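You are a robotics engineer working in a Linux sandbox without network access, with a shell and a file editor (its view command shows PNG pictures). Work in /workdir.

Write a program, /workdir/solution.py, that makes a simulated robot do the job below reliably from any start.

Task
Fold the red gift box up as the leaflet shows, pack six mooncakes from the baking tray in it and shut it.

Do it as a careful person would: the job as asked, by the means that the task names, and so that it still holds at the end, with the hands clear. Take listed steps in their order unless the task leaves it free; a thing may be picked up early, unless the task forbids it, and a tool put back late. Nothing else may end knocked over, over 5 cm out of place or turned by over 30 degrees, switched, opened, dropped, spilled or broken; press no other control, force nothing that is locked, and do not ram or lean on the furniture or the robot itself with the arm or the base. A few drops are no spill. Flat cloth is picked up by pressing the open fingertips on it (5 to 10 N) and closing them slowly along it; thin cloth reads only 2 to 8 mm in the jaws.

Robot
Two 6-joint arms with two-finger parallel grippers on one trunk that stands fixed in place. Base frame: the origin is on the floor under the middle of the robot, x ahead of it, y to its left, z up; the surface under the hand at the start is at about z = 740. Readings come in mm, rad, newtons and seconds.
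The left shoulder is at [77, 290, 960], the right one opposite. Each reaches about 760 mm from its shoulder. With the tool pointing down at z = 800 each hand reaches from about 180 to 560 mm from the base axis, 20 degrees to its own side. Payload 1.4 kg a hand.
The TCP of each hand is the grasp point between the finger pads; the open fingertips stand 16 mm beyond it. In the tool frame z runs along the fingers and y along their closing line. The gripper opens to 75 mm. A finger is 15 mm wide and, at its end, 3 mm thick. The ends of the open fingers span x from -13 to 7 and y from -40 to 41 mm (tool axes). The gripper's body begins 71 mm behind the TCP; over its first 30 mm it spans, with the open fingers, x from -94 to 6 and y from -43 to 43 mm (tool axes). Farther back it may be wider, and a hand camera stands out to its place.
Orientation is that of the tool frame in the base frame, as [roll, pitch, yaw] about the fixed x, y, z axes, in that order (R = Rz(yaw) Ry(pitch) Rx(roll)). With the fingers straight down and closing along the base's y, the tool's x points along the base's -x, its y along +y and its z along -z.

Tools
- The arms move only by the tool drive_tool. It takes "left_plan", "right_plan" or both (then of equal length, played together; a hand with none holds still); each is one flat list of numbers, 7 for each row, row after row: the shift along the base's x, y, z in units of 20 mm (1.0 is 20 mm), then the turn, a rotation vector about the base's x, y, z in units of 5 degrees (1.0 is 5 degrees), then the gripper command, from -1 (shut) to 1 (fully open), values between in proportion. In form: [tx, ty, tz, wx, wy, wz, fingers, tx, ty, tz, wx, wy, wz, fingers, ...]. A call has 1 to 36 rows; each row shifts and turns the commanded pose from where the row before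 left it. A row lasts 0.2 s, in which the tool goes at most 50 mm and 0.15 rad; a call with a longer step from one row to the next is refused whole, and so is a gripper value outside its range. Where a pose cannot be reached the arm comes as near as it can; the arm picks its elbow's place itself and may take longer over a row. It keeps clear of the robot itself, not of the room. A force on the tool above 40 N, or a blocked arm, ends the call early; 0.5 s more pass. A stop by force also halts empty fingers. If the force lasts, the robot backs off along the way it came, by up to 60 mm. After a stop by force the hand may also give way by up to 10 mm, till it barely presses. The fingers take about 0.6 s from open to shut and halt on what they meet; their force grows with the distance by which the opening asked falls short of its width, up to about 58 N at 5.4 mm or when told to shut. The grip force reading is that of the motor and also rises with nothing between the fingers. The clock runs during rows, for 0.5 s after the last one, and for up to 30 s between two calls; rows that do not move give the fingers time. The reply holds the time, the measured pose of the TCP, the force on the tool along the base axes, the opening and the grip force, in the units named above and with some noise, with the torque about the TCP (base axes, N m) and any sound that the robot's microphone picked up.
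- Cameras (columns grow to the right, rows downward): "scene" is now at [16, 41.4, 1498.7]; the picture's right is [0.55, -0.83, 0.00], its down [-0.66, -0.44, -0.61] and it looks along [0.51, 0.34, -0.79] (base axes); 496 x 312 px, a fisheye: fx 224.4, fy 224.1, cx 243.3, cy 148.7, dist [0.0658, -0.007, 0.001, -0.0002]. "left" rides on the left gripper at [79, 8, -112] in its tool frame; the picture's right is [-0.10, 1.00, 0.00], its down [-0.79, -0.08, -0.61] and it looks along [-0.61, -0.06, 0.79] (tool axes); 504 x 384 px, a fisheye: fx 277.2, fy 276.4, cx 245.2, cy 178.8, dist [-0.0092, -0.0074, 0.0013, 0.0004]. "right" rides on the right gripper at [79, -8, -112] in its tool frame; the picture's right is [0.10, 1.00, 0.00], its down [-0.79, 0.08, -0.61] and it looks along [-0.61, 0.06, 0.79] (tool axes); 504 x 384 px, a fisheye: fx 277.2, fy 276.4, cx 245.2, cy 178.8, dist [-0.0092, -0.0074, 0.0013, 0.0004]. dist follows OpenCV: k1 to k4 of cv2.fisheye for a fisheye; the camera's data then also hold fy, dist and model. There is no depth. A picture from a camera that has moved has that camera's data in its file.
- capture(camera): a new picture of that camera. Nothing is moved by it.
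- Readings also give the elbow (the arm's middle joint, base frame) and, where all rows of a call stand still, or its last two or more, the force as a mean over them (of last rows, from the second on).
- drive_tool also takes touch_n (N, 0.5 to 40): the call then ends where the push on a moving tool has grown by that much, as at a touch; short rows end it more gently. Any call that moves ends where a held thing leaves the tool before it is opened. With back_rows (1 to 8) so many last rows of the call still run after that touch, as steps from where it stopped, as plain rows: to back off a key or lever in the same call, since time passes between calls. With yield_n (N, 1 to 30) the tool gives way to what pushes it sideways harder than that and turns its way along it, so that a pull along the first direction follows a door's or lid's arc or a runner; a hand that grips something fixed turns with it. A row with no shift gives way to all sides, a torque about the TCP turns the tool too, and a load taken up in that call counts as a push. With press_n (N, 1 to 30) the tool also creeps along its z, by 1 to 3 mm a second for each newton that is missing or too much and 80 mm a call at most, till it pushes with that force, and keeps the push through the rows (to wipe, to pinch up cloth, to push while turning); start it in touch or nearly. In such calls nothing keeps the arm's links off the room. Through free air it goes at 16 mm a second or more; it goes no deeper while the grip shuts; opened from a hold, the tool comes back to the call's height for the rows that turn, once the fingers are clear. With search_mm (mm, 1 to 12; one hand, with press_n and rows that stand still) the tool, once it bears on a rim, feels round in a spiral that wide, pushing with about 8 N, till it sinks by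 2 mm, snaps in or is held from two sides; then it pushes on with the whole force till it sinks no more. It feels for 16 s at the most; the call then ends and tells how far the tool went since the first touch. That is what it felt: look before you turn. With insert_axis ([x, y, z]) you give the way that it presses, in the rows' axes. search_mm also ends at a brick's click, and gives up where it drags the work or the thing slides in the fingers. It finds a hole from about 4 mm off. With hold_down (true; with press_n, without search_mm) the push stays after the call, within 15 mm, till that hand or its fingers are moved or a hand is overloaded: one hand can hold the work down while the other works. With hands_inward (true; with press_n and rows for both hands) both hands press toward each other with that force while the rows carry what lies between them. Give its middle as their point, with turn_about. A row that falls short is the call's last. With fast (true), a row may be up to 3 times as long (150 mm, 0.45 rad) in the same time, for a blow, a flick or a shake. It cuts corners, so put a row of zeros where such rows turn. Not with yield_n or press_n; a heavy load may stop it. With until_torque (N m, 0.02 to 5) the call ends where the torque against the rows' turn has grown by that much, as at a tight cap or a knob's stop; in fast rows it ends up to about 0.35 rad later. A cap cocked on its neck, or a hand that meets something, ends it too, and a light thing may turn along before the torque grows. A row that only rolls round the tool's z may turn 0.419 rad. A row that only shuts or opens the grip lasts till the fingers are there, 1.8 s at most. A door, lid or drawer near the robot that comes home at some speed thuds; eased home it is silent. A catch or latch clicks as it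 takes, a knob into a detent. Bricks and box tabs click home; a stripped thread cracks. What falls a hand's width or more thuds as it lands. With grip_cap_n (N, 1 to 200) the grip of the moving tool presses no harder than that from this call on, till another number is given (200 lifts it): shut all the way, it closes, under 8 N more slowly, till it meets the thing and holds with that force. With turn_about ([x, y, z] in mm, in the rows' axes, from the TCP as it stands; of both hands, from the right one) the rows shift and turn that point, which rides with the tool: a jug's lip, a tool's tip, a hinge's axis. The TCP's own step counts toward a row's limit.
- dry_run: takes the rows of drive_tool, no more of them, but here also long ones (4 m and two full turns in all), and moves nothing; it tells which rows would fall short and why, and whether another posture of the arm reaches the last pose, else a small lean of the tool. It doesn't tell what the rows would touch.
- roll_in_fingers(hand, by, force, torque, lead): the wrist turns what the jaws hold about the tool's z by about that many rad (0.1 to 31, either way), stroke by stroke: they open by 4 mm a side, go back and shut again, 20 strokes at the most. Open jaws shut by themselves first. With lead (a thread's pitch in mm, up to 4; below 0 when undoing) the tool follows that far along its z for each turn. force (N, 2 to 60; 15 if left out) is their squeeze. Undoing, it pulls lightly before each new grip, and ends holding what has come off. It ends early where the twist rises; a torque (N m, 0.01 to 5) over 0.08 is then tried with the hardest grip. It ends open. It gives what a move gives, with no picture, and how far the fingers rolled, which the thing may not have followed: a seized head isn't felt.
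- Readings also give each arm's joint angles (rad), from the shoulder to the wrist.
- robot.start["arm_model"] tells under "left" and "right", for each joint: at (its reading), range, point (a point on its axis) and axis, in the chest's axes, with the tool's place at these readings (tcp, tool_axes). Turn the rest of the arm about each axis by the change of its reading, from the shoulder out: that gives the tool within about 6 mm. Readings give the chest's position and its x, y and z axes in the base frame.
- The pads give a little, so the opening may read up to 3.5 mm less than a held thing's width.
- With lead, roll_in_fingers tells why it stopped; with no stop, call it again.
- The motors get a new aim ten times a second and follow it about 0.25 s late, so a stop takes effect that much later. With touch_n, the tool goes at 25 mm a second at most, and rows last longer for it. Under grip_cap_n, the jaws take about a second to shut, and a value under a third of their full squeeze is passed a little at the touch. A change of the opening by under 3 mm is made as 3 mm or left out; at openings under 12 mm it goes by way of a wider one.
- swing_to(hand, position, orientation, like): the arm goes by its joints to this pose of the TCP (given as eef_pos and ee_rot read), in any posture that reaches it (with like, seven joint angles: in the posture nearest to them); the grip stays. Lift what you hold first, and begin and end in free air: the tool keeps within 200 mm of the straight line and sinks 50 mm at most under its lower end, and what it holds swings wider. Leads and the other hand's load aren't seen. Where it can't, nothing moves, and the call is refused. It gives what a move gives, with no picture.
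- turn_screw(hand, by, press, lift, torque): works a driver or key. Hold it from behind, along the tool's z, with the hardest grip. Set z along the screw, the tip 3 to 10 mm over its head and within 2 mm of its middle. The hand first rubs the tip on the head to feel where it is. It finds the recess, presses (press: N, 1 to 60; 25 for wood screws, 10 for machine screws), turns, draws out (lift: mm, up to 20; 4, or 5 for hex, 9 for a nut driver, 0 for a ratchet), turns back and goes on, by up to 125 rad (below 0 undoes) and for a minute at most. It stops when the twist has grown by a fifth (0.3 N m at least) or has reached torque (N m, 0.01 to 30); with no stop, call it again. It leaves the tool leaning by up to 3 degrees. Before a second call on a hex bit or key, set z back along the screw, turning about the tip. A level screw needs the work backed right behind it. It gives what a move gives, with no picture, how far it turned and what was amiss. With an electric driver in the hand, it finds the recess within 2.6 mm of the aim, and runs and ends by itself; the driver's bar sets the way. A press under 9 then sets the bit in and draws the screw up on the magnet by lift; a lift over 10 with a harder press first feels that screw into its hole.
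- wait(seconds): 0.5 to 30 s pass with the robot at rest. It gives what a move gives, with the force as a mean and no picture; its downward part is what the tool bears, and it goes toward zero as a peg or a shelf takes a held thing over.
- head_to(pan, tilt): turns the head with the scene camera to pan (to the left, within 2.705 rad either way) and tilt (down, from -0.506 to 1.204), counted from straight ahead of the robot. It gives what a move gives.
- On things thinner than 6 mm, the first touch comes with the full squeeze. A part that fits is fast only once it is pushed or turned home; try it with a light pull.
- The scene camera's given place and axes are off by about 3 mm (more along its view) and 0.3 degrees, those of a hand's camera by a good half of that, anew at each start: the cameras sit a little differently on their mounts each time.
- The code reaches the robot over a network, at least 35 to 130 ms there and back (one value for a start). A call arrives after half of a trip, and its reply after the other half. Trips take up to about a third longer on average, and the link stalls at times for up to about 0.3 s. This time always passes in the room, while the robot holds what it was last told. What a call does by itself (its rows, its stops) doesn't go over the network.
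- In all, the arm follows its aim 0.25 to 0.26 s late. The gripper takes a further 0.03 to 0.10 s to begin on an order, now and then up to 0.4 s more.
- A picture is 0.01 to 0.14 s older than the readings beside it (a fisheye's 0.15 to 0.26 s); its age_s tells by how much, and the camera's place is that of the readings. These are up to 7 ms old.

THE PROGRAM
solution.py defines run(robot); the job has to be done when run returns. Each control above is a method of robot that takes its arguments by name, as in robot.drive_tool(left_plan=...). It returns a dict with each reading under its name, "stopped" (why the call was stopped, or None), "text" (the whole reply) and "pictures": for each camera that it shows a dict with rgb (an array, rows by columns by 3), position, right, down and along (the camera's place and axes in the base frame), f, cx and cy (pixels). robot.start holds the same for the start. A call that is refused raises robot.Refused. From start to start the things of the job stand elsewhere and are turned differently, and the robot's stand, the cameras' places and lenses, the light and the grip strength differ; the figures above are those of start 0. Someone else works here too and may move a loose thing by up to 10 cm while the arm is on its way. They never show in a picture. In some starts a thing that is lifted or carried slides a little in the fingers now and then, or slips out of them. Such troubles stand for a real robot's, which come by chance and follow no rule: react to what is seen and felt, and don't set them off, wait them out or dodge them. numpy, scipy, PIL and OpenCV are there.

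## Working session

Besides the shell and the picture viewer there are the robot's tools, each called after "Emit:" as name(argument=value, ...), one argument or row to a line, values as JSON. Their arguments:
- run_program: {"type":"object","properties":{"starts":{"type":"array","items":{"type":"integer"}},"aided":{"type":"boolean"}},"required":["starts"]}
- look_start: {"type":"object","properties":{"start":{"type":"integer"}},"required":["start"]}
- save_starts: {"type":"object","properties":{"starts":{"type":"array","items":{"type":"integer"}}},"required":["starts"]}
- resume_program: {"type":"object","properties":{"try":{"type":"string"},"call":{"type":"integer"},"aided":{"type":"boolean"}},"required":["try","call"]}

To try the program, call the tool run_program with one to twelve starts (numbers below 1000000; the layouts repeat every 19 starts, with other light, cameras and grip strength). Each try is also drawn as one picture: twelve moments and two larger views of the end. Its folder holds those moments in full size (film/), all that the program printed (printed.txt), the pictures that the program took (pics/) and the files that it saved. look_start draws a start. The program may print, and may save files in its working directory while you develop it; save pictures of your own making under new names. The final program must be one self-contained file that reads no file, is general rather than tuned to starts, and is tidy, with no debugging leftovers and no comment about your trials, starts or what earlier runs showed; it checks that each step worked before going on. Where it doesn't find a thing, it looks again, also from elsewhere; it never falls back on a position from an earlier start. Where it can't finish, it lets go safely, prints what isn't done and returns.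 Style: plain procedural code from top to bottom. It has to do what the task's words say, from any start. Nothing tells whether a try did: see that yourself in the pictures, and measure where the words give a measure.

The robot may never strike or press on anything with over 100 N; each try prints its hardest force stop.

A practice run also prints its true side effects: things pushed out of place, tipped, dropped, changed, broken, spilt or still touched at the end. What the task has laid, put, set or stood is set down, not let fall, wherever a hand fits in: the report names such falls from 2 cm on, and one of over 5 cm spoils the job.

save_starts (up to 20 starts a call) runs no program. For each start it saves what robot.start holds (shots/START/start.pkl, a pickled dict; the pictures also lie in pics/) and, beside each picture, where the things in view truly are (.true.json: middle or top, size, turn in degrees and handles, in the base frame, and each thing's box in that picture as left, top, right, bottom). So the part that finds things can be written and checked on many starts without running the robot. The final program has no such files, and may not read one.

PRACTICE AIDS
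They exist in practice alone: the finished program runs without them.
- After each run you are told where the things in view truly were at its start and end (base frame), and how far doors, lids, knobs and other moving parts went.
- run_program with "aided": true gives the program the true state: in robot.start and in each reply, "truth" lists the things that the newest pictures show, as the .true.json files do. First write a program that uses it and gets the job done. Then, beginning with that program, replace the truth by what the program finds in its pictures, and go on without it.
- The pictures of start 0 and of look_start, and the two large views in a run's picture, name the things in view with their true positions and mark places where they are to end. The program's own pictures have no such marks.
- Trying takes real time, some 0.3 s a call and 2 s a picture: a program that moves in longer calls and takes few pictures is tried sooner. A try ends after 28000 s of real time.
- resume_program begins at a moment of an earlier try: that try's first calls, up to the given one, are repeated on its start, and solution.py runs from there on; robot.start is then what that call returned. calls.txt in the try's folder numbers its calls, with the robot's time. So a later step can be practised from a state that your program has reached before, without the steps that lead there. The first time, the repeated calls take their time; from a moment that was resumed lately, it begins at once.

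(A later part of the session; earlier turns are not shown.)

```bash
cd /workdir/src; wc -l *.py; cat p1_base.py p2_belief.py p3_move.py
```

```text
   63 dev.py
  233 p1_base.py
  106 p2_belief.py
  136 p3_move.py
  271 p4_vision.py
  237 p5_plan.py
  311 p6_strokes.py
  110 p7_steps.py
   29 x1.py
   20 x10.py
   30 x11.py
   14 x2.py
   23 x3.py
   11 x4.py
   27 x5.py
   14 x6.py
   23 x7.py
   16 x8.py
    3 x9.py
   49 xc.py
 1726 total
"""Fold the red gift box, pack six mooncakes from the tray in it and shut it.

Lengths are in mm.  The box frame has its origin on the table under the middle of the box's
floor, u (x) toward the lid, v (y) to the left and z up.  Poses are 4 x 4 matrices.
"""
from functools import partial
from itertools import repeat
from types import SimpleNamespace

import cv2
import numpy as np
from scipy.ndimage import gaussian_filter, map_coordinates
from scipy.spatial.transform import Rotation

HANDS = ("left", "right")
TABLE = 740.0
X, Y, Z = np.eye(3)


class Failed(Exception):
    """A step did not work out and cannot be repaired."""


# ---------------------------------------------------------------- geometry

def unit(v):
    v = np.asarray(v, float)
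    return v / (np.linalg.norm(v, axis=-1, keepdims=True) + 1e-12)


def turn(axis, degrees):
    """Rotation matrix about a unit axis."""
    x, y, z = axis
    k = np.array([[0, -z, y], [z, 0, -x], [-y, x, 0]])
    a = np.radians(degrees)
    return np.eye(3) + np.sin(a) * k + (1 - np.cos(a)) * k @ k


def from_rotvec(w):
    """Rotation matrix of a rotation vector given in degrees."""
    return turn(unit(w), np.linalg.norm(w))


def to_rotvec(rot):
    """Rotation vector of a matrix, in degrees."""
    s = np.array([rot[2, 1] - rot[1, 2], rot[0, 2] - rot[2, 0], rot[1, 0] - rot[0, 1]]) / 2
    c = (np.trace(rot) - 1) / 2
    if c < -0.9:
        return Rotation.from_matrix(rot).as_rotvec(degrees=True)
    return unit(s) * np.degrees(np.arctan2(np.linalg.norm(s), c))


def pose(rot=np.eye(3), place=(0, 0, 0)):
    t = np.eye(4)
    t[:3, :3], t[:3, 3] = rot, place
    return t


def inverse(t):
    return pose(t[:3, :3].T, -t[:3, :3].T @ t[:3, 3])


def carry(t, points):
    return np.asarray(points, float) @ t[:3, :3].T + t[:3, 3]


def about(point, axis, degrees):
    """The motion that turns about the line through a point."""
    rot = turn(axis, degrees)
    return pose(rot, point - rot @ point)


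def shifted(t, by):
    return pose(t[:3, :3], t[:3, 3] + by)


def nudged(t, step):
    """Shift a pose by step[:3] and turn it about its own origin by step[3:]."""
    return pose(from_rotvec(step[3:]) @ t[:3, :3], t[:3, 3] + step[:3])


def difference(a, b):
    """The step that nudges pose b into pose a."""
    return np.r_[a[:3, 3] - b[:3, 3], to_rotvec(a[:3, :3] @ b[:3, :3].T)]


# ---------------------------------------------------------------- the arms

JOINTS = [0, 1, 3, 4, 5, 6]
TIP = 16.0
DOWN = np.diag([-1.0, 1.0, -1.0])
SHOULDER, UPPER_ARM, FOREARM, CRANK, WRIST, HAND, HAND_SIDE = 20.0, 264.0, 245.0, 60.0, 74.0, 166.3, 44.0


def arm_from(hand, model, chest):
    """An arm with all its joints at zero: a point and the axis of each joint, and the tool's pose."""
    s = 1 if hand == "left" else -1
    base = np.array([*model["point"][0][:2], model["point"][1][2]]) + chest
    links = [0 * X, SHOULDER * X, UPPER_ARM * Z, FOREARM * Z - CRANK * X, WRIST * Z, 0 * X]
    points = base + np.cumsum(links, 0)
    return SimpleNamespace(side=s, base=base, range=np.degrees(model["range"])[JOINTS], points=points,
                           axes=np.array([-s * Z, Y, Y, Y, -s * X, Y]),
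                           tool=pose(turn(X, 90 * s), points[5] + (HAND_SIDE, -s * HAND, 0)))


def chain(arm, q):
    """Tool pose, and a point and the axis of each joint, at joint angles q (degrees)."""
    rot, shift = np.eye(3), np.zeros(3)
    points, axes = np.empty((6, 3)), np.empty((6, 3))
    for i in range(6):
        points[i], axes[i] = rot @ arm.points[i] + shift, rot @ arm.axes[i]
        rot = rot @ turn(arm.axes[i], q[i])
        shift = points[i] - rot @ arm.points[i]
    return pose(rot, shift) @ arm.tool, points, axes


def joints_for(arm, tool):
    """Joint angles for a tool pose or an array of them.  They may lie outside the joints' ranges."""
    x, z = tool[..., :3, 0], tool[..., :3, 2]
    wrist = tool[..., :3, 3] - HAND * z - HAND_SIDE * x - arm.base
    out = unit(wrist * (1, 1, 0))
    pitch = np.arctan2((z * out).sum(-1), z[..., 2]) % (2 * np.pi)
    swing = np.arccos(np.clip(-arm.side * (z * np.cross(Z, out)).sum(-1), -1, 1))
    up = np.cos(pitch)[..., None] * out - np.sin(pitch)[..., None] * Z
    roll = np.arctan2(-arm.side * (np.cross(up, x) * z).sum(-1), (up * x).sum(-1))
    ahead, high = (wrist * out).sum(-1) - SHOULDER - WRIST * np.sin(pitch), wrist[..., 2] - WRIST * np.cos(pitch)
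    fore = np.hypot(FOREARM, CRANK)
    c = (ahead ** 2 + high ** 2 - UPPER_ARM ** 2 - fore ** 2) / (2 * UPPER_ARM * fore)
    bend = np.arccos(np.clip(c, -1, 1)) - np.maximum(c - 1, 0)
    shoulder = np.arctan2(ahead, high) - np.arctan2(fore * np.sin(bend), UPPER_ARM + fore * np.cos(bend))
    elbow = bend + np.arctan2(CRANK, FOREARM)
    pan = -arm.side * np.arctan2(out[..., 1], out[..., 0])
    return np.degrees(np.stack([pan, shoulder, elbow, pitch - shoulder - elbow, swing, roll], -1))


def slack(arm, q):
    """By how many degrees the joints stay off their stops, and the elbow off a stretched arm."""
    low = np.maximum(arm.range[:, 0], (-180, -180, 25, -180, 10, -180))
    high = np.minimum(arm.range[:, 1], (180, 180, 180, 180, 170, 180))
    return np.minimum(q - low, high - q).min(-1)


def weight_on_joints(tool, points, axes):
    """Rough torque of the arm's own weight about each joint, N m."""
    centres = [(points[1] + points[2]) / 2, (points[2] + points[3]) / 2, points[4], (points[5] + tool[:3, 3]) / 2]
    torque = np.zeros(6)
    for centre, mass, last in zip(centres, (1.4, 1.0, 0.8, 0.8), (2, 3, 4, 6)):
        arm = centre - points[:last]
        torque[:last] -= 9.81e-3 * mass * (axes[:last, 0] * arm[:, 1] - axes[:last, 1] * arm[:, 0])
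    return torque


# What an arm's readings hide: joint offsets, sag, play, an offset of the tool, an offset of the
# whole arm, the seat of the camera, and a remainder that changes from pose to pose.
OFFSET, SAG, PLAY, TOOL, STAND, SEAT, REST = (slice(6 * i, 6 * i + 6) for i in range(7))
ARM_SPREAD = np.r_[1.2, 1, 1.5, 2, 1.2, 2,  0, 0.06, 0.12, 0.5, 0.5, 0.5,  [0.08] * 6,  3, 3, 4, 0.3, 0.3, 0.8,
                   3, 3, 3, 0.3, 0.5, 0.3,  1.5, 1.5, 1.5, 0.2, 0.2, 0.2,  0.7, 0.7, 0.5, 0.12, 0.12, 0.12]
ARM_USUAL = np.zeros(42)
ARM_USUAL[SAG] = 0, 0.06, 0.05, 0.5, 0.6, 0.6


def true_tool(arm, q, read, sense, hidden):
    """Where the tool really is when it reads so, its joints having last turned in this sense."""
    tool, points, axes = chain(arm, q)
    bent = chain(arm, q + hidden[OFFSET] + hidden[SAG] * weight_on_joints(tool, points, axes) + hidden[PLAY] * sense)[0]
    real = nudged(read, difference(bent, tool)) @ nudged(np.eye(4), hidden[TOOL])
    middle = np.array([350, 130, TABLE])
    real = shifted(nudged(np.eye(4), hidden[STAND]) @ shifted(real, -middle), middle)
    return nudged(real, hidden[REST])


def gripper_parts(gap):
    """Convex pieces of the gripper in the tool frame: two fingers in two pieces each, body, wrist, camera."""
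    def slab(x0, x1, y0, y1, z):
        return [(x, y, z) for x in (x0, x1) for y in (y0, y1)]
    parts = []
    for s in (1, -1):
        y = s * gap / 2
        knuckle = slab(-28, 6, y, y + s * 7, -13)
        parts.append(slab(-6, 6, y, y + s * 2, TIP) + knuckle)
        parts.append(knuckle + slab(-62, 6, y, y + s * 22, -50) + slab(-94, 6, y, y + s * 23, -70))
    parts.append(slab(-94, 6, -43, 43, -62) + slab(-94, 6, -43, 43, -95))
    parts.append(slab(-78, -10, -34, 34, -95) + slab(-78, -10, -34, 34, -200))
    parts.append(slab(64, 98, -22, 22, -100) + slab(64, 98, -22, 22, -135) + slab(-15, -10, -6, 6, -130))
    return [np.array(p, float) for p in parts]


# ---------------------------------------------------------------- the box

CARD = 3.0


def both_ways(half):
    return half + [(u, -v) for u, v in half[::-1]]


def blank_panels():
    """Each panel of the flat blank: its parent, a point and the axis of its crease, its outline."""
    panels = {
        "floor": (None, (0, 0), Y, both_ways([(-76.5, 101.5), (76.5, 101.5)])),
        "front": ("floor", (-76.5, 0), Y, both_ways([(-125.5, 103), (-76.5, 103)])),
        "top": ("front", (-125.5, 0), Y, both_ways([(-132.4, 99), (-125.5, 99)])),
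        "inner": ("top", (-132.4, 0), Y, both_ways([(-179, 38.5), (-182, 39.5), (-182, 71), (-179, 73), (-179, 96.3), (-132.4, 99)])),
        "back": ("floor", (76.5, 0), -Y, both_ways([(76.5, 102), (125.7, 102)])),
        "lid": ("back", (125.7, 0), -Y, both_ways([(125.7, 97), (270, 97)])),
        "flap": ("lid", (270, 0), -Y, both_ways([(270, 91.8), (311, 81)])),
    }
    for name, s in (("left", 1), ("right", -1)):
        sided = {
            "side": ("floor", (0, 101.5), s * X, [(-73.3, 101.5), (-73.3, 151.2), (73.3, 151.2), (73.3, 101.5)]),
            "front ear": (name + " side", (-73.3, 127), Y, [(-73.3, 105), (-132.3, 105), (-132.3, 139.5), (-110, 149.2), (-73.3, 149.2)]),
            "back ear": (name + " side", (73.3, 127), -Y, [(73.3, 105), (73.3, 149.2), (108, 149.2), (130.4, 139.5), (130.4, 105)]),
            "wing": ("lid", (198, 97), s * X, [(132.5, 97), (133.5, 102), (139.4, 110.7), (147.5, 120.2), (162, 130.4),
                                               (178.7, 138.6), (247.4, 138.6), (263.5, 97)]),
        }
        for part, (parent, (u, v), axis, outline) in sided.items():
            panels[f"{name} {part}"] = (parent, (u, s * v), axis, [(a, s * b) for a, b in outline][::s])
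    return {name: SimpleNamespace(parent=parent, pivot=np.array([*pivot, CARD / 2]), axis=axis, outline=np.array(outline, float))
            for name, (parent, pivot, axis, outline) in panels.items()}


PANELS = blank_panels()
CREASES = list(PANELS)[1:]


def panel_poses(angles):
    """For each panel, the motion from the flat blank to its place, with creases bent by these angles."""
    poses = {"floor": np.eye(4)}
    for name in CREASES:
        p = PANELS[name]
        poses[name] = poses[p.parent] @ about(p.pivot, p.axis, angles.get(name, 0.0))
    return poses


# ---------------------------------------------------------------- what the program knows

# One Gaussian belief holds the box's pose, its creases, the seat of the head's camera and what
# each arm's readings hide.  Every picture refines it.
BOX, BENDS, HEAD = slice(0, 6), slice(6, 20), slice(20, 26)
ARMS = {"left": slice(26, 68), "right": slice(68, 110)}
SHAPE = ["x", "y", "z", "roll", "pitch", "yaw", *CREASES]
S = SimpleNamespace()
FLEX = 0.09


def begin(robot):
    S.robot, S.now = robot, robot.start
    S.arm = {h: arm_from(h, robot.start["arm_model"][h], np.array(robot.start["chest position"])) for h in HANDS}
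    S.aim = {h: read_pose(h) for h in HANDS}
    S.gap = {h: S.now[h + "_finger_gap"] for h in HANDS}
    S.sense = {h: np.zeros(6) for h in HANDS}
    S.goal = {h: None for h in HANDS}
    S.blocks, S.things = {}, {}
    S.mean = np.r_[350, 150, TABLE, np.zeros(23), ARM_USUAL, ARM_USUAL]
    S.cov = np.diag(np.r_[100, 100, 0.05, 0.01, 0.01, 45, [0.3] * 14, 2.5, 2.5, 4, 0.3, 0.3, 0.3, ARM_SPREAD, ARM_SPREAD] ** 2)


def read_pose(hand):
    return pose(Rotation.from_euler("xyz", S.now[hand + "_ee_rot"]).as_matrix(), S.now[hand + "_eef_pos"])


def read_joints(hand):
    return joints_for(S.arm[hand], read_pose(hand))


def tool_pose(hand):
    """The true pose of the tool.  Under load the links flex by a share of what the joints give."""
    arm, q = S.arm[hand], read_joints(hand)
    strain = joints_for(arm, S.aim[hand]) - q
    strain -= np.clip(strain, -1, 1)
    flexed = nudged(read_pose(hand), difference(chain(arm, q - FLEX * strain)[0], chain(arm, q)[0]))
    return true_tool(arm, q, flexed, S.sense[hand], S.mean[ARMS[hand]])


def box_pose(values=None):
    x, y, z, roll, pitch, yaw = S.mean[BOX] if values is None else values
    return pose(turn(Z, yaw) @ from_rotvec([roll, pitch, 0]), (x, y, z))


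def bends():
    return dict(zip(CREASES, S.mean[BENDS]))


def forget(index, value, spread):
    """Replace one entry of the belief by a fresh guess."""
    S.cov[index, :] = S.cov[:, index] = 0
    S.mean[index], S.cov[index, index] = value, spread ** 2


def expect(name, value, spread):
    forget(SHAPE.index(name), value, spread)


def shape_with(changes):
    """The box's pose and creases as believed, but for these changes."""
    return np.array([changes.get(name, value) for name, value in zip(SHAPE, S.mean)])


def box_may_have_moved(by):
    for index, spread in ((0, by), (1, by), (5, by / 2.5)):
        S.cov[index, index] += spread ** 2


def take_reply(reply):
    """Note new readings.  The pose-dependent remainder of an arm's error fades as the arm moves."""
    before = {h: read_joints(h) for h in HANDS}
    S.now = reply
    for h in HANDS:
        moved = read_joints(h) - before[h]
        S.sense[h] = np.clip(S.sense[h] + moved / 0.3, -1, 1)
        keep = np.exp(-np.linalg.norm(moved) / 40)
        rest = np.arange(110)[ARMS[h]][REST]
        S.mean[rest] *= keep
        S.cov[rest, :] *= keep
        S.cov[:, rest] *= keep
        S.cov[rest, rest] += (1 - keep ** 2) * ARM_SPREAD[REST] ** 2



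def learn(error, spread):
    """Update the belief by one measurement: error() tells how far the belief is off it."""
    mean, now = S.mean, error()
    slope = np.zeros(len(mean))
    for i, step in enumerate(0.05 * np.eye(len(mean))):
        S.mean = mean + step
        slope[i] = (error() - now) / 0.05
    gain = S.cov @ slope / (slope @ S.cov @ slope + spread ** 2)
    S.mean, S.cov = mean - gain * now, S.cov - np.outer(gain, slope @ S.cov)


def fingertips(hand):
    """The true corners of both fingers' ends."""
    half = S.now[hand + "_finger_gap"] / 2
    return carry(tool_pose(hand), [(x, s * y, TIP) for x in (-6, 6) for s in (1, -1) for y in (half, half + 2)])


def rests_on(hand, level):
    """Learn from a hand whose lowest fingertip bears on something this high above the table."""
    learn(lambda: fingertips(hand)[:, 2].min() - TABLE - level, 0.8)

# ---------------------------------------------------------------- moving

LAG = np.array([0.22, 0.72, 0.55, 0.6, 0.58, 0.45])      # degrees that friction holds each joint back
GIVE = np.array([0.72, 0.72, 0.72, 5.7, 5.7, 5.7])      # degrees that each joint yields per N m


def step_to(tool, gap=None, push=(0, 0, 0), speed=110, angles=None, then=None, cost=0, guessed=False):
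    """A waypoint: true tool pose, opening, force to press with there (N), speed on the way (mm/s), the creases that
    have changed by then, a function of the hand to call on arrival, how ill the pose suits its purpose, and whether
    the force is only a guess at what it takes to get there."""
    return SimpleNamespace(tool=tool, gap=gap, push=np.array(push, float), speed=speed, angles=angles or {}, then=then,
                           cost=cost, guessed=guessed)


def joints_to_reach(hand, tool):
    """The joint readings at which the tool truly has this pose."""
    arm, hidden = S.arm[hand], S.mean[ARMS[hand]]
    q = joints_for(arm, tool)
    for _ in range(2):
        read = chain(arm, q)[0]
        q = joints_for(arm, nudged(tool, difference(read, true_tool(arm, q, read, S.sense[hand], hidden))))
    return q


def aim_for(hand, q, sense, push):
    """The pose to command so that the soft arm comes to rest at q, pressing with this force."""
    arm = S.arm[hand]
    tool, points, axes = chain(arm, q)
    torque = np.cross(axes, carry(tool, TIP * Z) - points) @ push / 1000
    return within_range(arm, q + LAG * sense + (1 + FLEX) * GIVE * torque)


def within_range(arm, q):
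    return chain(arm, np.clip(q, np.maximum(arm.range[:, 0] + 1.2, (-180, -180, 17, -180, -180, -180)), arm.range[:, 1] - 1.2))[0]


def rows_through(hand, waypoints, counts):
    """Commanded poses and openings, one for each row, along the waypoints."""
    last = S.goal[hand] or step_to(tool_pose(hand))
    q, sense, gap, rows = read_joints(hand), S.sense[hand].copy(), S.gap[hand], []
    for point, count in zip(waypoints, counts):
        step, gap_end = difference(point.tool, last.tool), gap if point.gap is None else point.gap
        for t in np.arange(1, count + 1) / count:
            before, q = q, joints_to_reach(hand, nudged(last.tool, t * step))
            if slack(S.arm[hand], q) < -6:
                raise Failed(f"the {hand} hand cannot reach {np.round(point.tool[:3, 3])} {q}")
            sense = np.clip(sense + (q - before) / 0.15, -1, 1)
            rows.append((aim_for(hand, q, sense, last.push + t * (point.push - last.push)), gap + t * (gap_end - gap)))
        last, gap = point, gap_end
    return rows


def send(rows, **options):
    """Play rows of commanded poses and openings, given for one hand or both."""
    if all(sequence[-1][1] > 20 for sequence in rows.values()):
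        options.setdefault("grip_cap_n", 200)
    steps = {}
    for hand, sequence in rows.items():
        poses = [S.aim[hand]] + [aim for aim, _ in sequence]
        steps[hand] = [difference(b, a) for a, b in zip(poses, poses[1:])]
    plans = {hand: [] for hand in rows}
    for i in range(len(next(iter(rows.values())))):
        pieces = int(max(max(np.linalg.norm(s[i][:3]) / 48, np.linalg.norm(s[i][3:]) / 8.3) for s in steps.values())) + 1
        for hand in rows:
            opening = np.clip(rows[hand][i][1] / 37.5 - 1, -1, 1)
            plans[hand] += [[*(steps[hand][i][:3] / 20 / pieces), *(steps[hand][i][3:] / 5 / pieces), opening]] * pieces
    for first in range(0, len(next(iter(plans.values()))), 36):
        reply = S.robot.drive_tool(**{h + "_plan": np.ravel(p[first:first + 36]).tolist() for h, p in plans.items()}, **options)
        take_reply(reply)
        if reply["stopped"] or "out of reach" in reply["text"]:
            for hand in HANDS if reply["stopped"] else rows:
                S.aim[hand], S.goal[hand] = read_pose(hand), None
            trace("drive", reply, rows)
            return False
        if first + 36 < len(next(iter(plans.values()))): S.calls += 1
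    for hand, sequence in rows.items():
        S.aim[hand], S.gap[hand] = sequence[-1]
    trace("drive", reply, rows)
    return True


def move(paths, **options):
    """Take one hand or both through their waypoints, in step with each other."""
    counts = []
    for i in range(len(next(iter(paths.values())))):
        need = 1
        for hand, path in paths.items():
            last = path[i - 1] if i else S.goal[hand] or step_to(tool_pose(hand))
            step = difference(path[i].tool, last.tool)
            gap = next((p.gap for p in path[:i][::-1] if p.gap is not None), S.gap[hand])
            squeeze = 0 if path[i].gap is None else abs(path[i].gap - gap)
            far = max(np.linalg.norm(step[:3]), 3.2 * np.linalg.norm(step[3:]), squeeze, 2 * np.linalg.norm(path[i].push - last.push))
            need = max(need, int(np.ceil(far / (0.2 * path[i].speed))))
        counts.append(need)
    rows = {hand: rows_through(hand, path, counts) for hand, path in paths.items()}
    for hand, path in paths.items():
        S.goal[hand] = path[-1]
    return send(rows, **options)


def allowed(hand, path):
    """Ask the robot whether it would play a path, with the other arm where it is."""
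    aims = [S.aim[hand]] + [aim for aim, _ in rows_through(hand, path, [1] * len(path))][:36]
    rows = [[*(difference(b, a) / (20, 20, 20, 5, 5, 5)), -1] for a, b in zip(aims, aims[1:])]
    text = S.robot.dry_run(**{hand + "_plan": np.ravel(rows).tolist()})["text"]
    S.calls += 1
    if "fall short" in text: log('DRY', text[:200])
    return "fall short" not in text


def go(hand, *waypoints, **options):
    return move({hand: list(waypoints)}, **options)


def settle(hand, tolerance=1.0, tries=4):
    """In free air: creep joint by joint until the tool is where it was sent."""
    arm, goal = S.arm[hand], S.goal[hand]
    for _ in range(tries):
        if np.linalg.norm(carry(tool_pose(hand), TIP * Z) - carry(goal.tool, TIP * Z)) < tolerance:
            return
        q = read_joints(hand)
        aimed = joints_for(arm, S.aim[hand])
        error = joints_to_reach(hand, goal.tool) - q
        lead = aimed - q
        against = np.maximum(0.7 * LAG - lead * np.sign(error), 0)
        ahead = aimed + np.where(np.abs(error) > 0.06, error + against * np.sign(error), 0)
        send({hand: [(within_range(arm, ahead), S.gap[hand])] * 2})



def anchor(hand):
    """In free air: make the arm's aim known again after a call was cut short."""
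    take_reply(S.robot.swing_to(hand=hand, position=list(S.now[hand + "_eef_pos"]), orientation=list(S.now[hand + "_ee_rot"]),
                                like=list(S.now[hand + "_joint angles"])))
    S.aim[hand], S.goal[hand] = read_pose(hand), None
```

```bash
cd /workdir/src; cat p5_plan.py
```

```text
# ---------------------------------------------------------------- planning

def hand_spheres():
    """The shut gripper as spheres in the tool frame: centre, radius, and the finger (1, -1, 0) each belongs to."""
    spheres = []
    for z, count in ((15, 2), (9, 2), (2, 3), (-5, 3), (-13, 3), (-23, 4), (-35, 4), (-50, 4)):
        r = np.interp(z, (-50, -13, 15), (11, 3.5, 1))
        for x in np.linspace(np.interp(z, (-50, -13, 15), (-62, -28, -6)) + r, 6 - r, count):
            spheres += [(x, s * r, z, r, s) for s in (1, -1)]
    spheres += [(x, y, -78, 17, 0) for x in (-79, -56, -32, -9) for y in (-28, 0, 28)]
    spheres += [(x, y, z, 5, 0) for x in (-90, 2) for y in (-39, 39) for z in (-67, -90)]
    spheres += [(-44, 0, -125, 38, 0), (81, 0, -117, 28, 0), (45, 0, -122, 14, 0), (15, 0, -127, 12, 0)]
    spheres = np.array(spheres, float)
    return spheres[:, :3], spheres[:, 3], spheres[:, 4]


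HAND_CENTRES, HAND_RADII, FINGER = hand_spheres()
RADII = np.r_[HAND_RADII, 38, 37, 35, 42, [47.0] * 12]
FINGER_ENDS = 34
ROOM_WANTED, ROOM_NEEDED = 14.0, 2.0


def block(place, size):
    """An obstacle: the inverse of its middle's pose, and half its size."""
    return inverse(place), np.array(size) / 2


BODY = [block(pose(place=(29, 0, 850)), (300, 900, 24)), block(pose(place=(0, 0, 1000)), (200, 160, 1400))]
PANEL_BLOCKS = [(pose(place=(*(p.outline.min(0) + p.outline.max(0)) / 2, CARD / 2)), (*np.ptp(p.outline, axis=0), CARD))
                for p in PANELS.values()]


def box_blocks(angles):
    """The panels as obstacles, with these creases changed from what is believed."""
    key = tuple(np.round(shape_with(angles), 1))
    if key not in S.blocks:
        S.blocks[key] = [block(place @ middle, size) for place, (middle, size) in zip(placed_panels(key[:6], key[6:]), PANEL_BLOCKS)]
    return S.blocks[key]


def arm_spheres(hand, tools, gaps):
    """For each tool pose, the centres of the spheres that make up gripper and arm; the upper arm's come last."""
    arm = S.arm[hand]
    q = np.radians(joints_for(arm, tools))[:, :, None]
    local = HAND_CENTRES + np.multiply.outer(np.broadcast_to(gaps, len(tools)), FINGER / 2)[..., None] * Y
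    gripper = local @ tools[:, :3, :3].transpose(0, 2, 1) + tools[:, None, :3, 3]
    out = np.cos(q[:, 0]) * X - arm.side * np.sin(q[:, 0]) * Y
    pitch = q[:, 1:4].sum(1)
    wrist = tools[:, :3, 3] - HAND * tools[:, :3, 2] - HAND_SIDE * tools[:, :3, 0]
    cuff = wrist - WRIST * (np.sin(pitch) * out + np.cos(pitch) * Z)
    shoulder = arm.base + SHOULDER * out
    elbow = shoulder + UPPER_ARM * (np.sin(q[:, 1]) * out + np.cos(q[:, 1]) * Z)
    crank = elbow + CRANK * (np.sin(q[:, 1] + q[:, 2]) * Z - np.cos(q[:, 1] + q[:, 2]) * out)
    outward = np.sin(pitch) * Z - np.cos(pitch) * out
    motor = [wrist + 69 * outward, 0.3 * wrist + 0.7 * cuff + 37 * outward]
    links = [motor, np.linspace(wrist, cuff, 3)[:2], np.linspace(cuff, crank, 6), np.linspace(elbow, shoulder, 6)]
    return np.concatenate([gripper, np.concatenate(links).transpose(1, 0, 2)], 1)


def distances(centres, blocks):
    """From each sphere of an arm to each obstacle."""
    places, halves = (np.array(a) for a in zip(*blocks))
    local = np.einsum("mij,...j->...mi", places[:, :3, :3], centres) + places[:, :3, 3]
    return np.linalg.norm(np.maximum(np.abs(local) - halves, 0), axis=-1) - RADII[:, None]


def apart(first, second, radii=(RADII, RADII)):
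    """The least distance between two sets of spheres, for each pose."""
    square = (first ** 2).sum(-1)[..., None] + (second ** 2).sum(-1)[..., None, :] - 2 * first @ np.swapaxes(second, -1, -2)
    return (np.sqrt(np.maximum(square, 0)) - radii[0][:, None] - radii[1]).min((-2, -1))


def room_from_robot(centres):
    """How far an arm stays from the robot's body, and its gripper from its own upper arm."""
    count = len(HAND_RADII)
    return np.minimum(distances(centres, BODY)[:, :-3].min((1, 2)), apart(centres[:, :count], centres[:, -6:], (HAND_RADII, RADII[-6:])))


def room_from_things(centres, angles, touched):
    """How far an arm stays from the table and all on it.  The fingers' ends are free to touch the named things."""
    names = ["table", *PANELS, *S.things]
    blocks = [block(pose(place=(0, 0, TABLE - 500)), (4000, 4000, 1000)), *box_blocks(angles), *S.things.values()]
    gaps = distances(centres, blocks)
    near = [name in touched for name in names]
    gaps[..., :FINGER_ENDS, near] = np.inf
    gaps[..., :np.count_nonzero(FINGER), near] += 8
    return gaps.min((1, 2))


def arm_now(hand):
    """An arm's spheres where it is, and where it is told to be."""
    return [arm_spheres(hand, tool[None], S.gap[hand]) for tool in (tool_pose(hand), S.aim[hand])]


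def review(hand, path, touched):
    """Rate a path: its penalty for tight spots, and the arm's spheres along it, as they are and as they are aimed."""
    arm = S.arm[hand]
    q = joints_for(arm, np.array([p.tool for p in path]))
    spare = slack(arm, q).min()
    if spare < 5 or np.abs(np.diff(q, axis=0)).max() > 60:
        return None
    room, real = np.inf, []
    for last, point in zip(path[:1] + path, path):
        step = difference(point.tool, last.tool)
        shares = np.linspace(1, 0, int(np.linalg.norm(step * (1, 1, 1, 2, 2, 2)) / 16) + 1, endpoint=False)
        real.append(arm_spheres(hand, np.array([nudged(last.tool, t * step) for t in shares]), point.gap))
        room = min(room, room_from_things(real[-1], point.angles, touched).min())
        if room < ROOM_NEEDED:
            return None
    real = np.concatenate(real)
    aims = np.array([aim_for(hand, joints, 0, p.push) for joints, p in zip(q, path)])
    aimed = arm_spheres(hand, aims, [p.gap for p in path])
    spare = min(spare, slack(arm, joints_for(arm, aims)).min() + 3.5)
    room = min(room, room_from_robot(real).min() - 5, room_from_robot(aimed).min() - 8)
    if spare < 5 or room < ROOM_NEEDED:
        return None
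    return SimpleNamespace(penalty=1.5 * max(ROOM_WANTED - room, 0) + max(14 - spare, 0), spheres=(real, aimed), path=path)


def crowding(first, second):
    """The penalty for two arms coming close, each given as it is and as it is aimed."""
    room = min(apart(a, b).min() for a, b in zip(first, second))
    return np.inf if room < 8 else max(25 - room, 0)


def other(hand):
    return HANDS[1 - HANDS.index(hand)]


def choose(choices, touched, holds=None):
    """The best of the choices (cost, function that gives a path), for either hand.  With holds, choices of the same
    kind for the other hand, also the best hold that leaves room for it.  Returns cost, hand, stroke and hold."""
    S.blocks, best, held = {}, (np.inf, None, None, None), {}
    holds = holds and sorted(holds, key=lambda choice: choice[0])
    resting = {hand: [arm_spheres(hand, RESTS[hand][None], 75)] * 2 for hand in HANDS}
    for cost, stroke in sorted(choices, key=lambda choice: choice[0]):
        if cost >= best[0] - 4:
            break
        path = stroke()
        for hand in HANDS:
            work = review(hand, path, touched)
            if work and not holds:
                best = min(best, (cost + work.penalty + crowding(work.spheres, resting[other(hand)]), hand, stroke, None), key=lambda b: b[0])
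            for i, (hold_cost, hold) in enumerate(holds if work and holds else ()):
                total = cost + work.penalty + hold_cost
                if total >= best[0] - 2:
                    break
                if (hand, i) not in held:
                    held[hand, i] = review(other(hand), hold(), HELD)
                if held[hand, i] and total + held[hand, i].penalty < best[0]:
                    pressing = [spheres[-1:] for spheres in held[hand, i].spheres]
                    total += held[hand, i].penalty + crowding(work.spheres, pressing)
                    if total < best[0] and all(room_from_things(pressing[0], p.angles, HELD) > 4 for p in path):
                        best = (total, hand, stroke, hold)
    return best


LEANS = [(0, 0)] + [(lean, way) for lean in (10, 20, 30, 40, 50) for way in np.arange(0, 360, 600 / lean)]
ROTATIONS = np.array([turn(turn(Z, way)[0], lean) @ turn(Z, spin) @ DOWN for lean, way in LEANS for spin in range(0, 360, 20)])
TURNS = np.degrees(np.arccos(np.clip((np.einsum("aij,bij->ab", ROTATIONS, ROTATIONS) - 1) / 2, -1, 1)))


def steered(stroke, touched):
    """Choices for a stroke that may take another orientation at each waypoint: for either hand the cheapest sequence
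    of orientations, found by dynamic programming, and such as keep the hand more to its own side."""
    stages, choices = stroke(repeat(ROTATIONS)), []
    for hand in HANDS:
        arm, fitting = S.arm[hand], []
        for point in stages:
            spare = slack(arm, joints_for(arm, point.tool))
            own = point.cost + (1 + ROTATIONS[:, 2, 2]) * 25
            index = np.flatnonzero((spare > 7) & (own < 45))
            centres = arm_spheres(hand, point.tool[index], point.gap)
            room = np.minimum(room_from_things(centres, point.angles, touched), room_from_robot(centres) - 12)
            tight = np.maximum(ROOM_WANTED - room, 0) ** 2 / 2 + np.maximum(16 - spare[index], 0) ** 2 / 3
            free = room > ROOM_NEEDED + 1
            fitting.append((index[free], own[index][free], tight[free], centres[free, :len(HAND_RADII)].mean(1)))
        for aside in (0 * X, arm.side * Y, arm.side * Y + X, arm.side * Y - X) if all(len(f[0]) for f in fitting) else ():
            total, trail, last = np.zeros(len(ROTATIONS)), [], np.arange(len(ROTATIONS))
            for index, own, tight, middle in fitting:
                turning = TURNS[np.ix_(last, index)]
                ways = total[:, None] + np.where(turning < 27, (turning / 6) ** 2, np.inf)
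                total, last = ways.min(0) + own + tight - 0.5 * middle @ aside, index
                trail.append(ways.argmin(0))
            pick, rots, cost = total.argmin(), [], 0
            for (index, own, _, _), back in zip(fitting[::-1], trail[::-1]):
                rots, cost, pick = [ROTATIONS[index[pick]]] + rots, cost + own[pick] / len(stages), back[pick]
            if np.isfinite(total.min()):
                choices.append((cost, partial(stroke, rots)))
    return choices


def route(hand, tool, gap):
    """Waypoints through free air from where the hand is to a pose: straight by the joints, or by a detour."""
    arm, neighbour = S.arm[hand], arm_now(other(hand))
    start, end = joints_for(arm, tool_pose(hand)), joints_for(arm, tool)

    def room(q):
        centres = arm_spheres(hand, np.array([chain(arm, joints)[0] for joints in q]), max(gap, S.gap[hand]))
        return np.min([room_from_things(centres, {}, ()), room_from_robot(centres), *(apart(centres, n) - 5 for n in neighbour)])
    needed = min(25, room([start, end]) - 3)
    chance = np.random.default_rng(0)
    for spread in np.linspace(0, 40, 300):
        vias = np.linspace(start, end, 4) + spread * np.outer((0, 1, 1, 0), chance.normal(size=6) - 0.6 * np.eye(6)[1])
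        q = np.vstack([np.linspace(a, b, int(np.abs((b - a) * (1, 1, 1, 0.5, 0.5, 0.4)).max() / 3) + 2)[1:] for a, b in zip(vias, vias[1:])])
        if slack(arm, q).min() > min(3, slack(arm, start) - 1) and room(q) > needed:
            return [step_to(chain(arm, joints)[0], gap, speed=220) for joints in q[::-1][::3][::-1]]
    raise Failed(f"the {hand} hand finds no free way")


def travel(hand, tool, gap):
    if not go(hand, *route(hand, tool, gap), step_to(tool, gap)):
        raise Failed(f"the {hand} hand was stopped on its way")


def overshoot(hand):
    """How far the fingertip has run past its waypoint, as a share of the lead that the aim has for the push."""
    goal, q = S.goal[hand], read_joints(hand)
    pushing, idle = (carry(aim_for(hand, q, 0, share * goal.push), TIP * Z) for share in (1, 0))
    past = carry(tool_pose(hand), TIP * Z) - carry(goal.tool, TIP * Z)
    return past @ unit(goal.push) / max((pushing - idle) @ unit(goal.push), 6)


def follow(hand, path):
    """Run along a path and do what its waypoints ask for on arrival.  Guessed forces are corrected from waypoint to
    waypoint.  Tells whether all of it was done."""
    gain, batch = 1.0, []
    for point in path:
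        batch.append(SimpleNamespace(**{**vars(point), "push": point.push * (gain if point.guessed else 1)}))
        if point.then or point.guessed or point is path[-1] or getattr(S, 'stepwise', 0) and len(path) > 5:
            if not go(hand, *batch) or (point.then and point.then(hand) is False):
                return False
            if point.guessed:
                gain = np.clip(gain * np.clip(1 - 0.8 * overshoot(hand), 0.65, 1.35), 0.4, 1.8); log('   gain', round(gain, 2), batch[-1].push)
            batch = []
    return True
```

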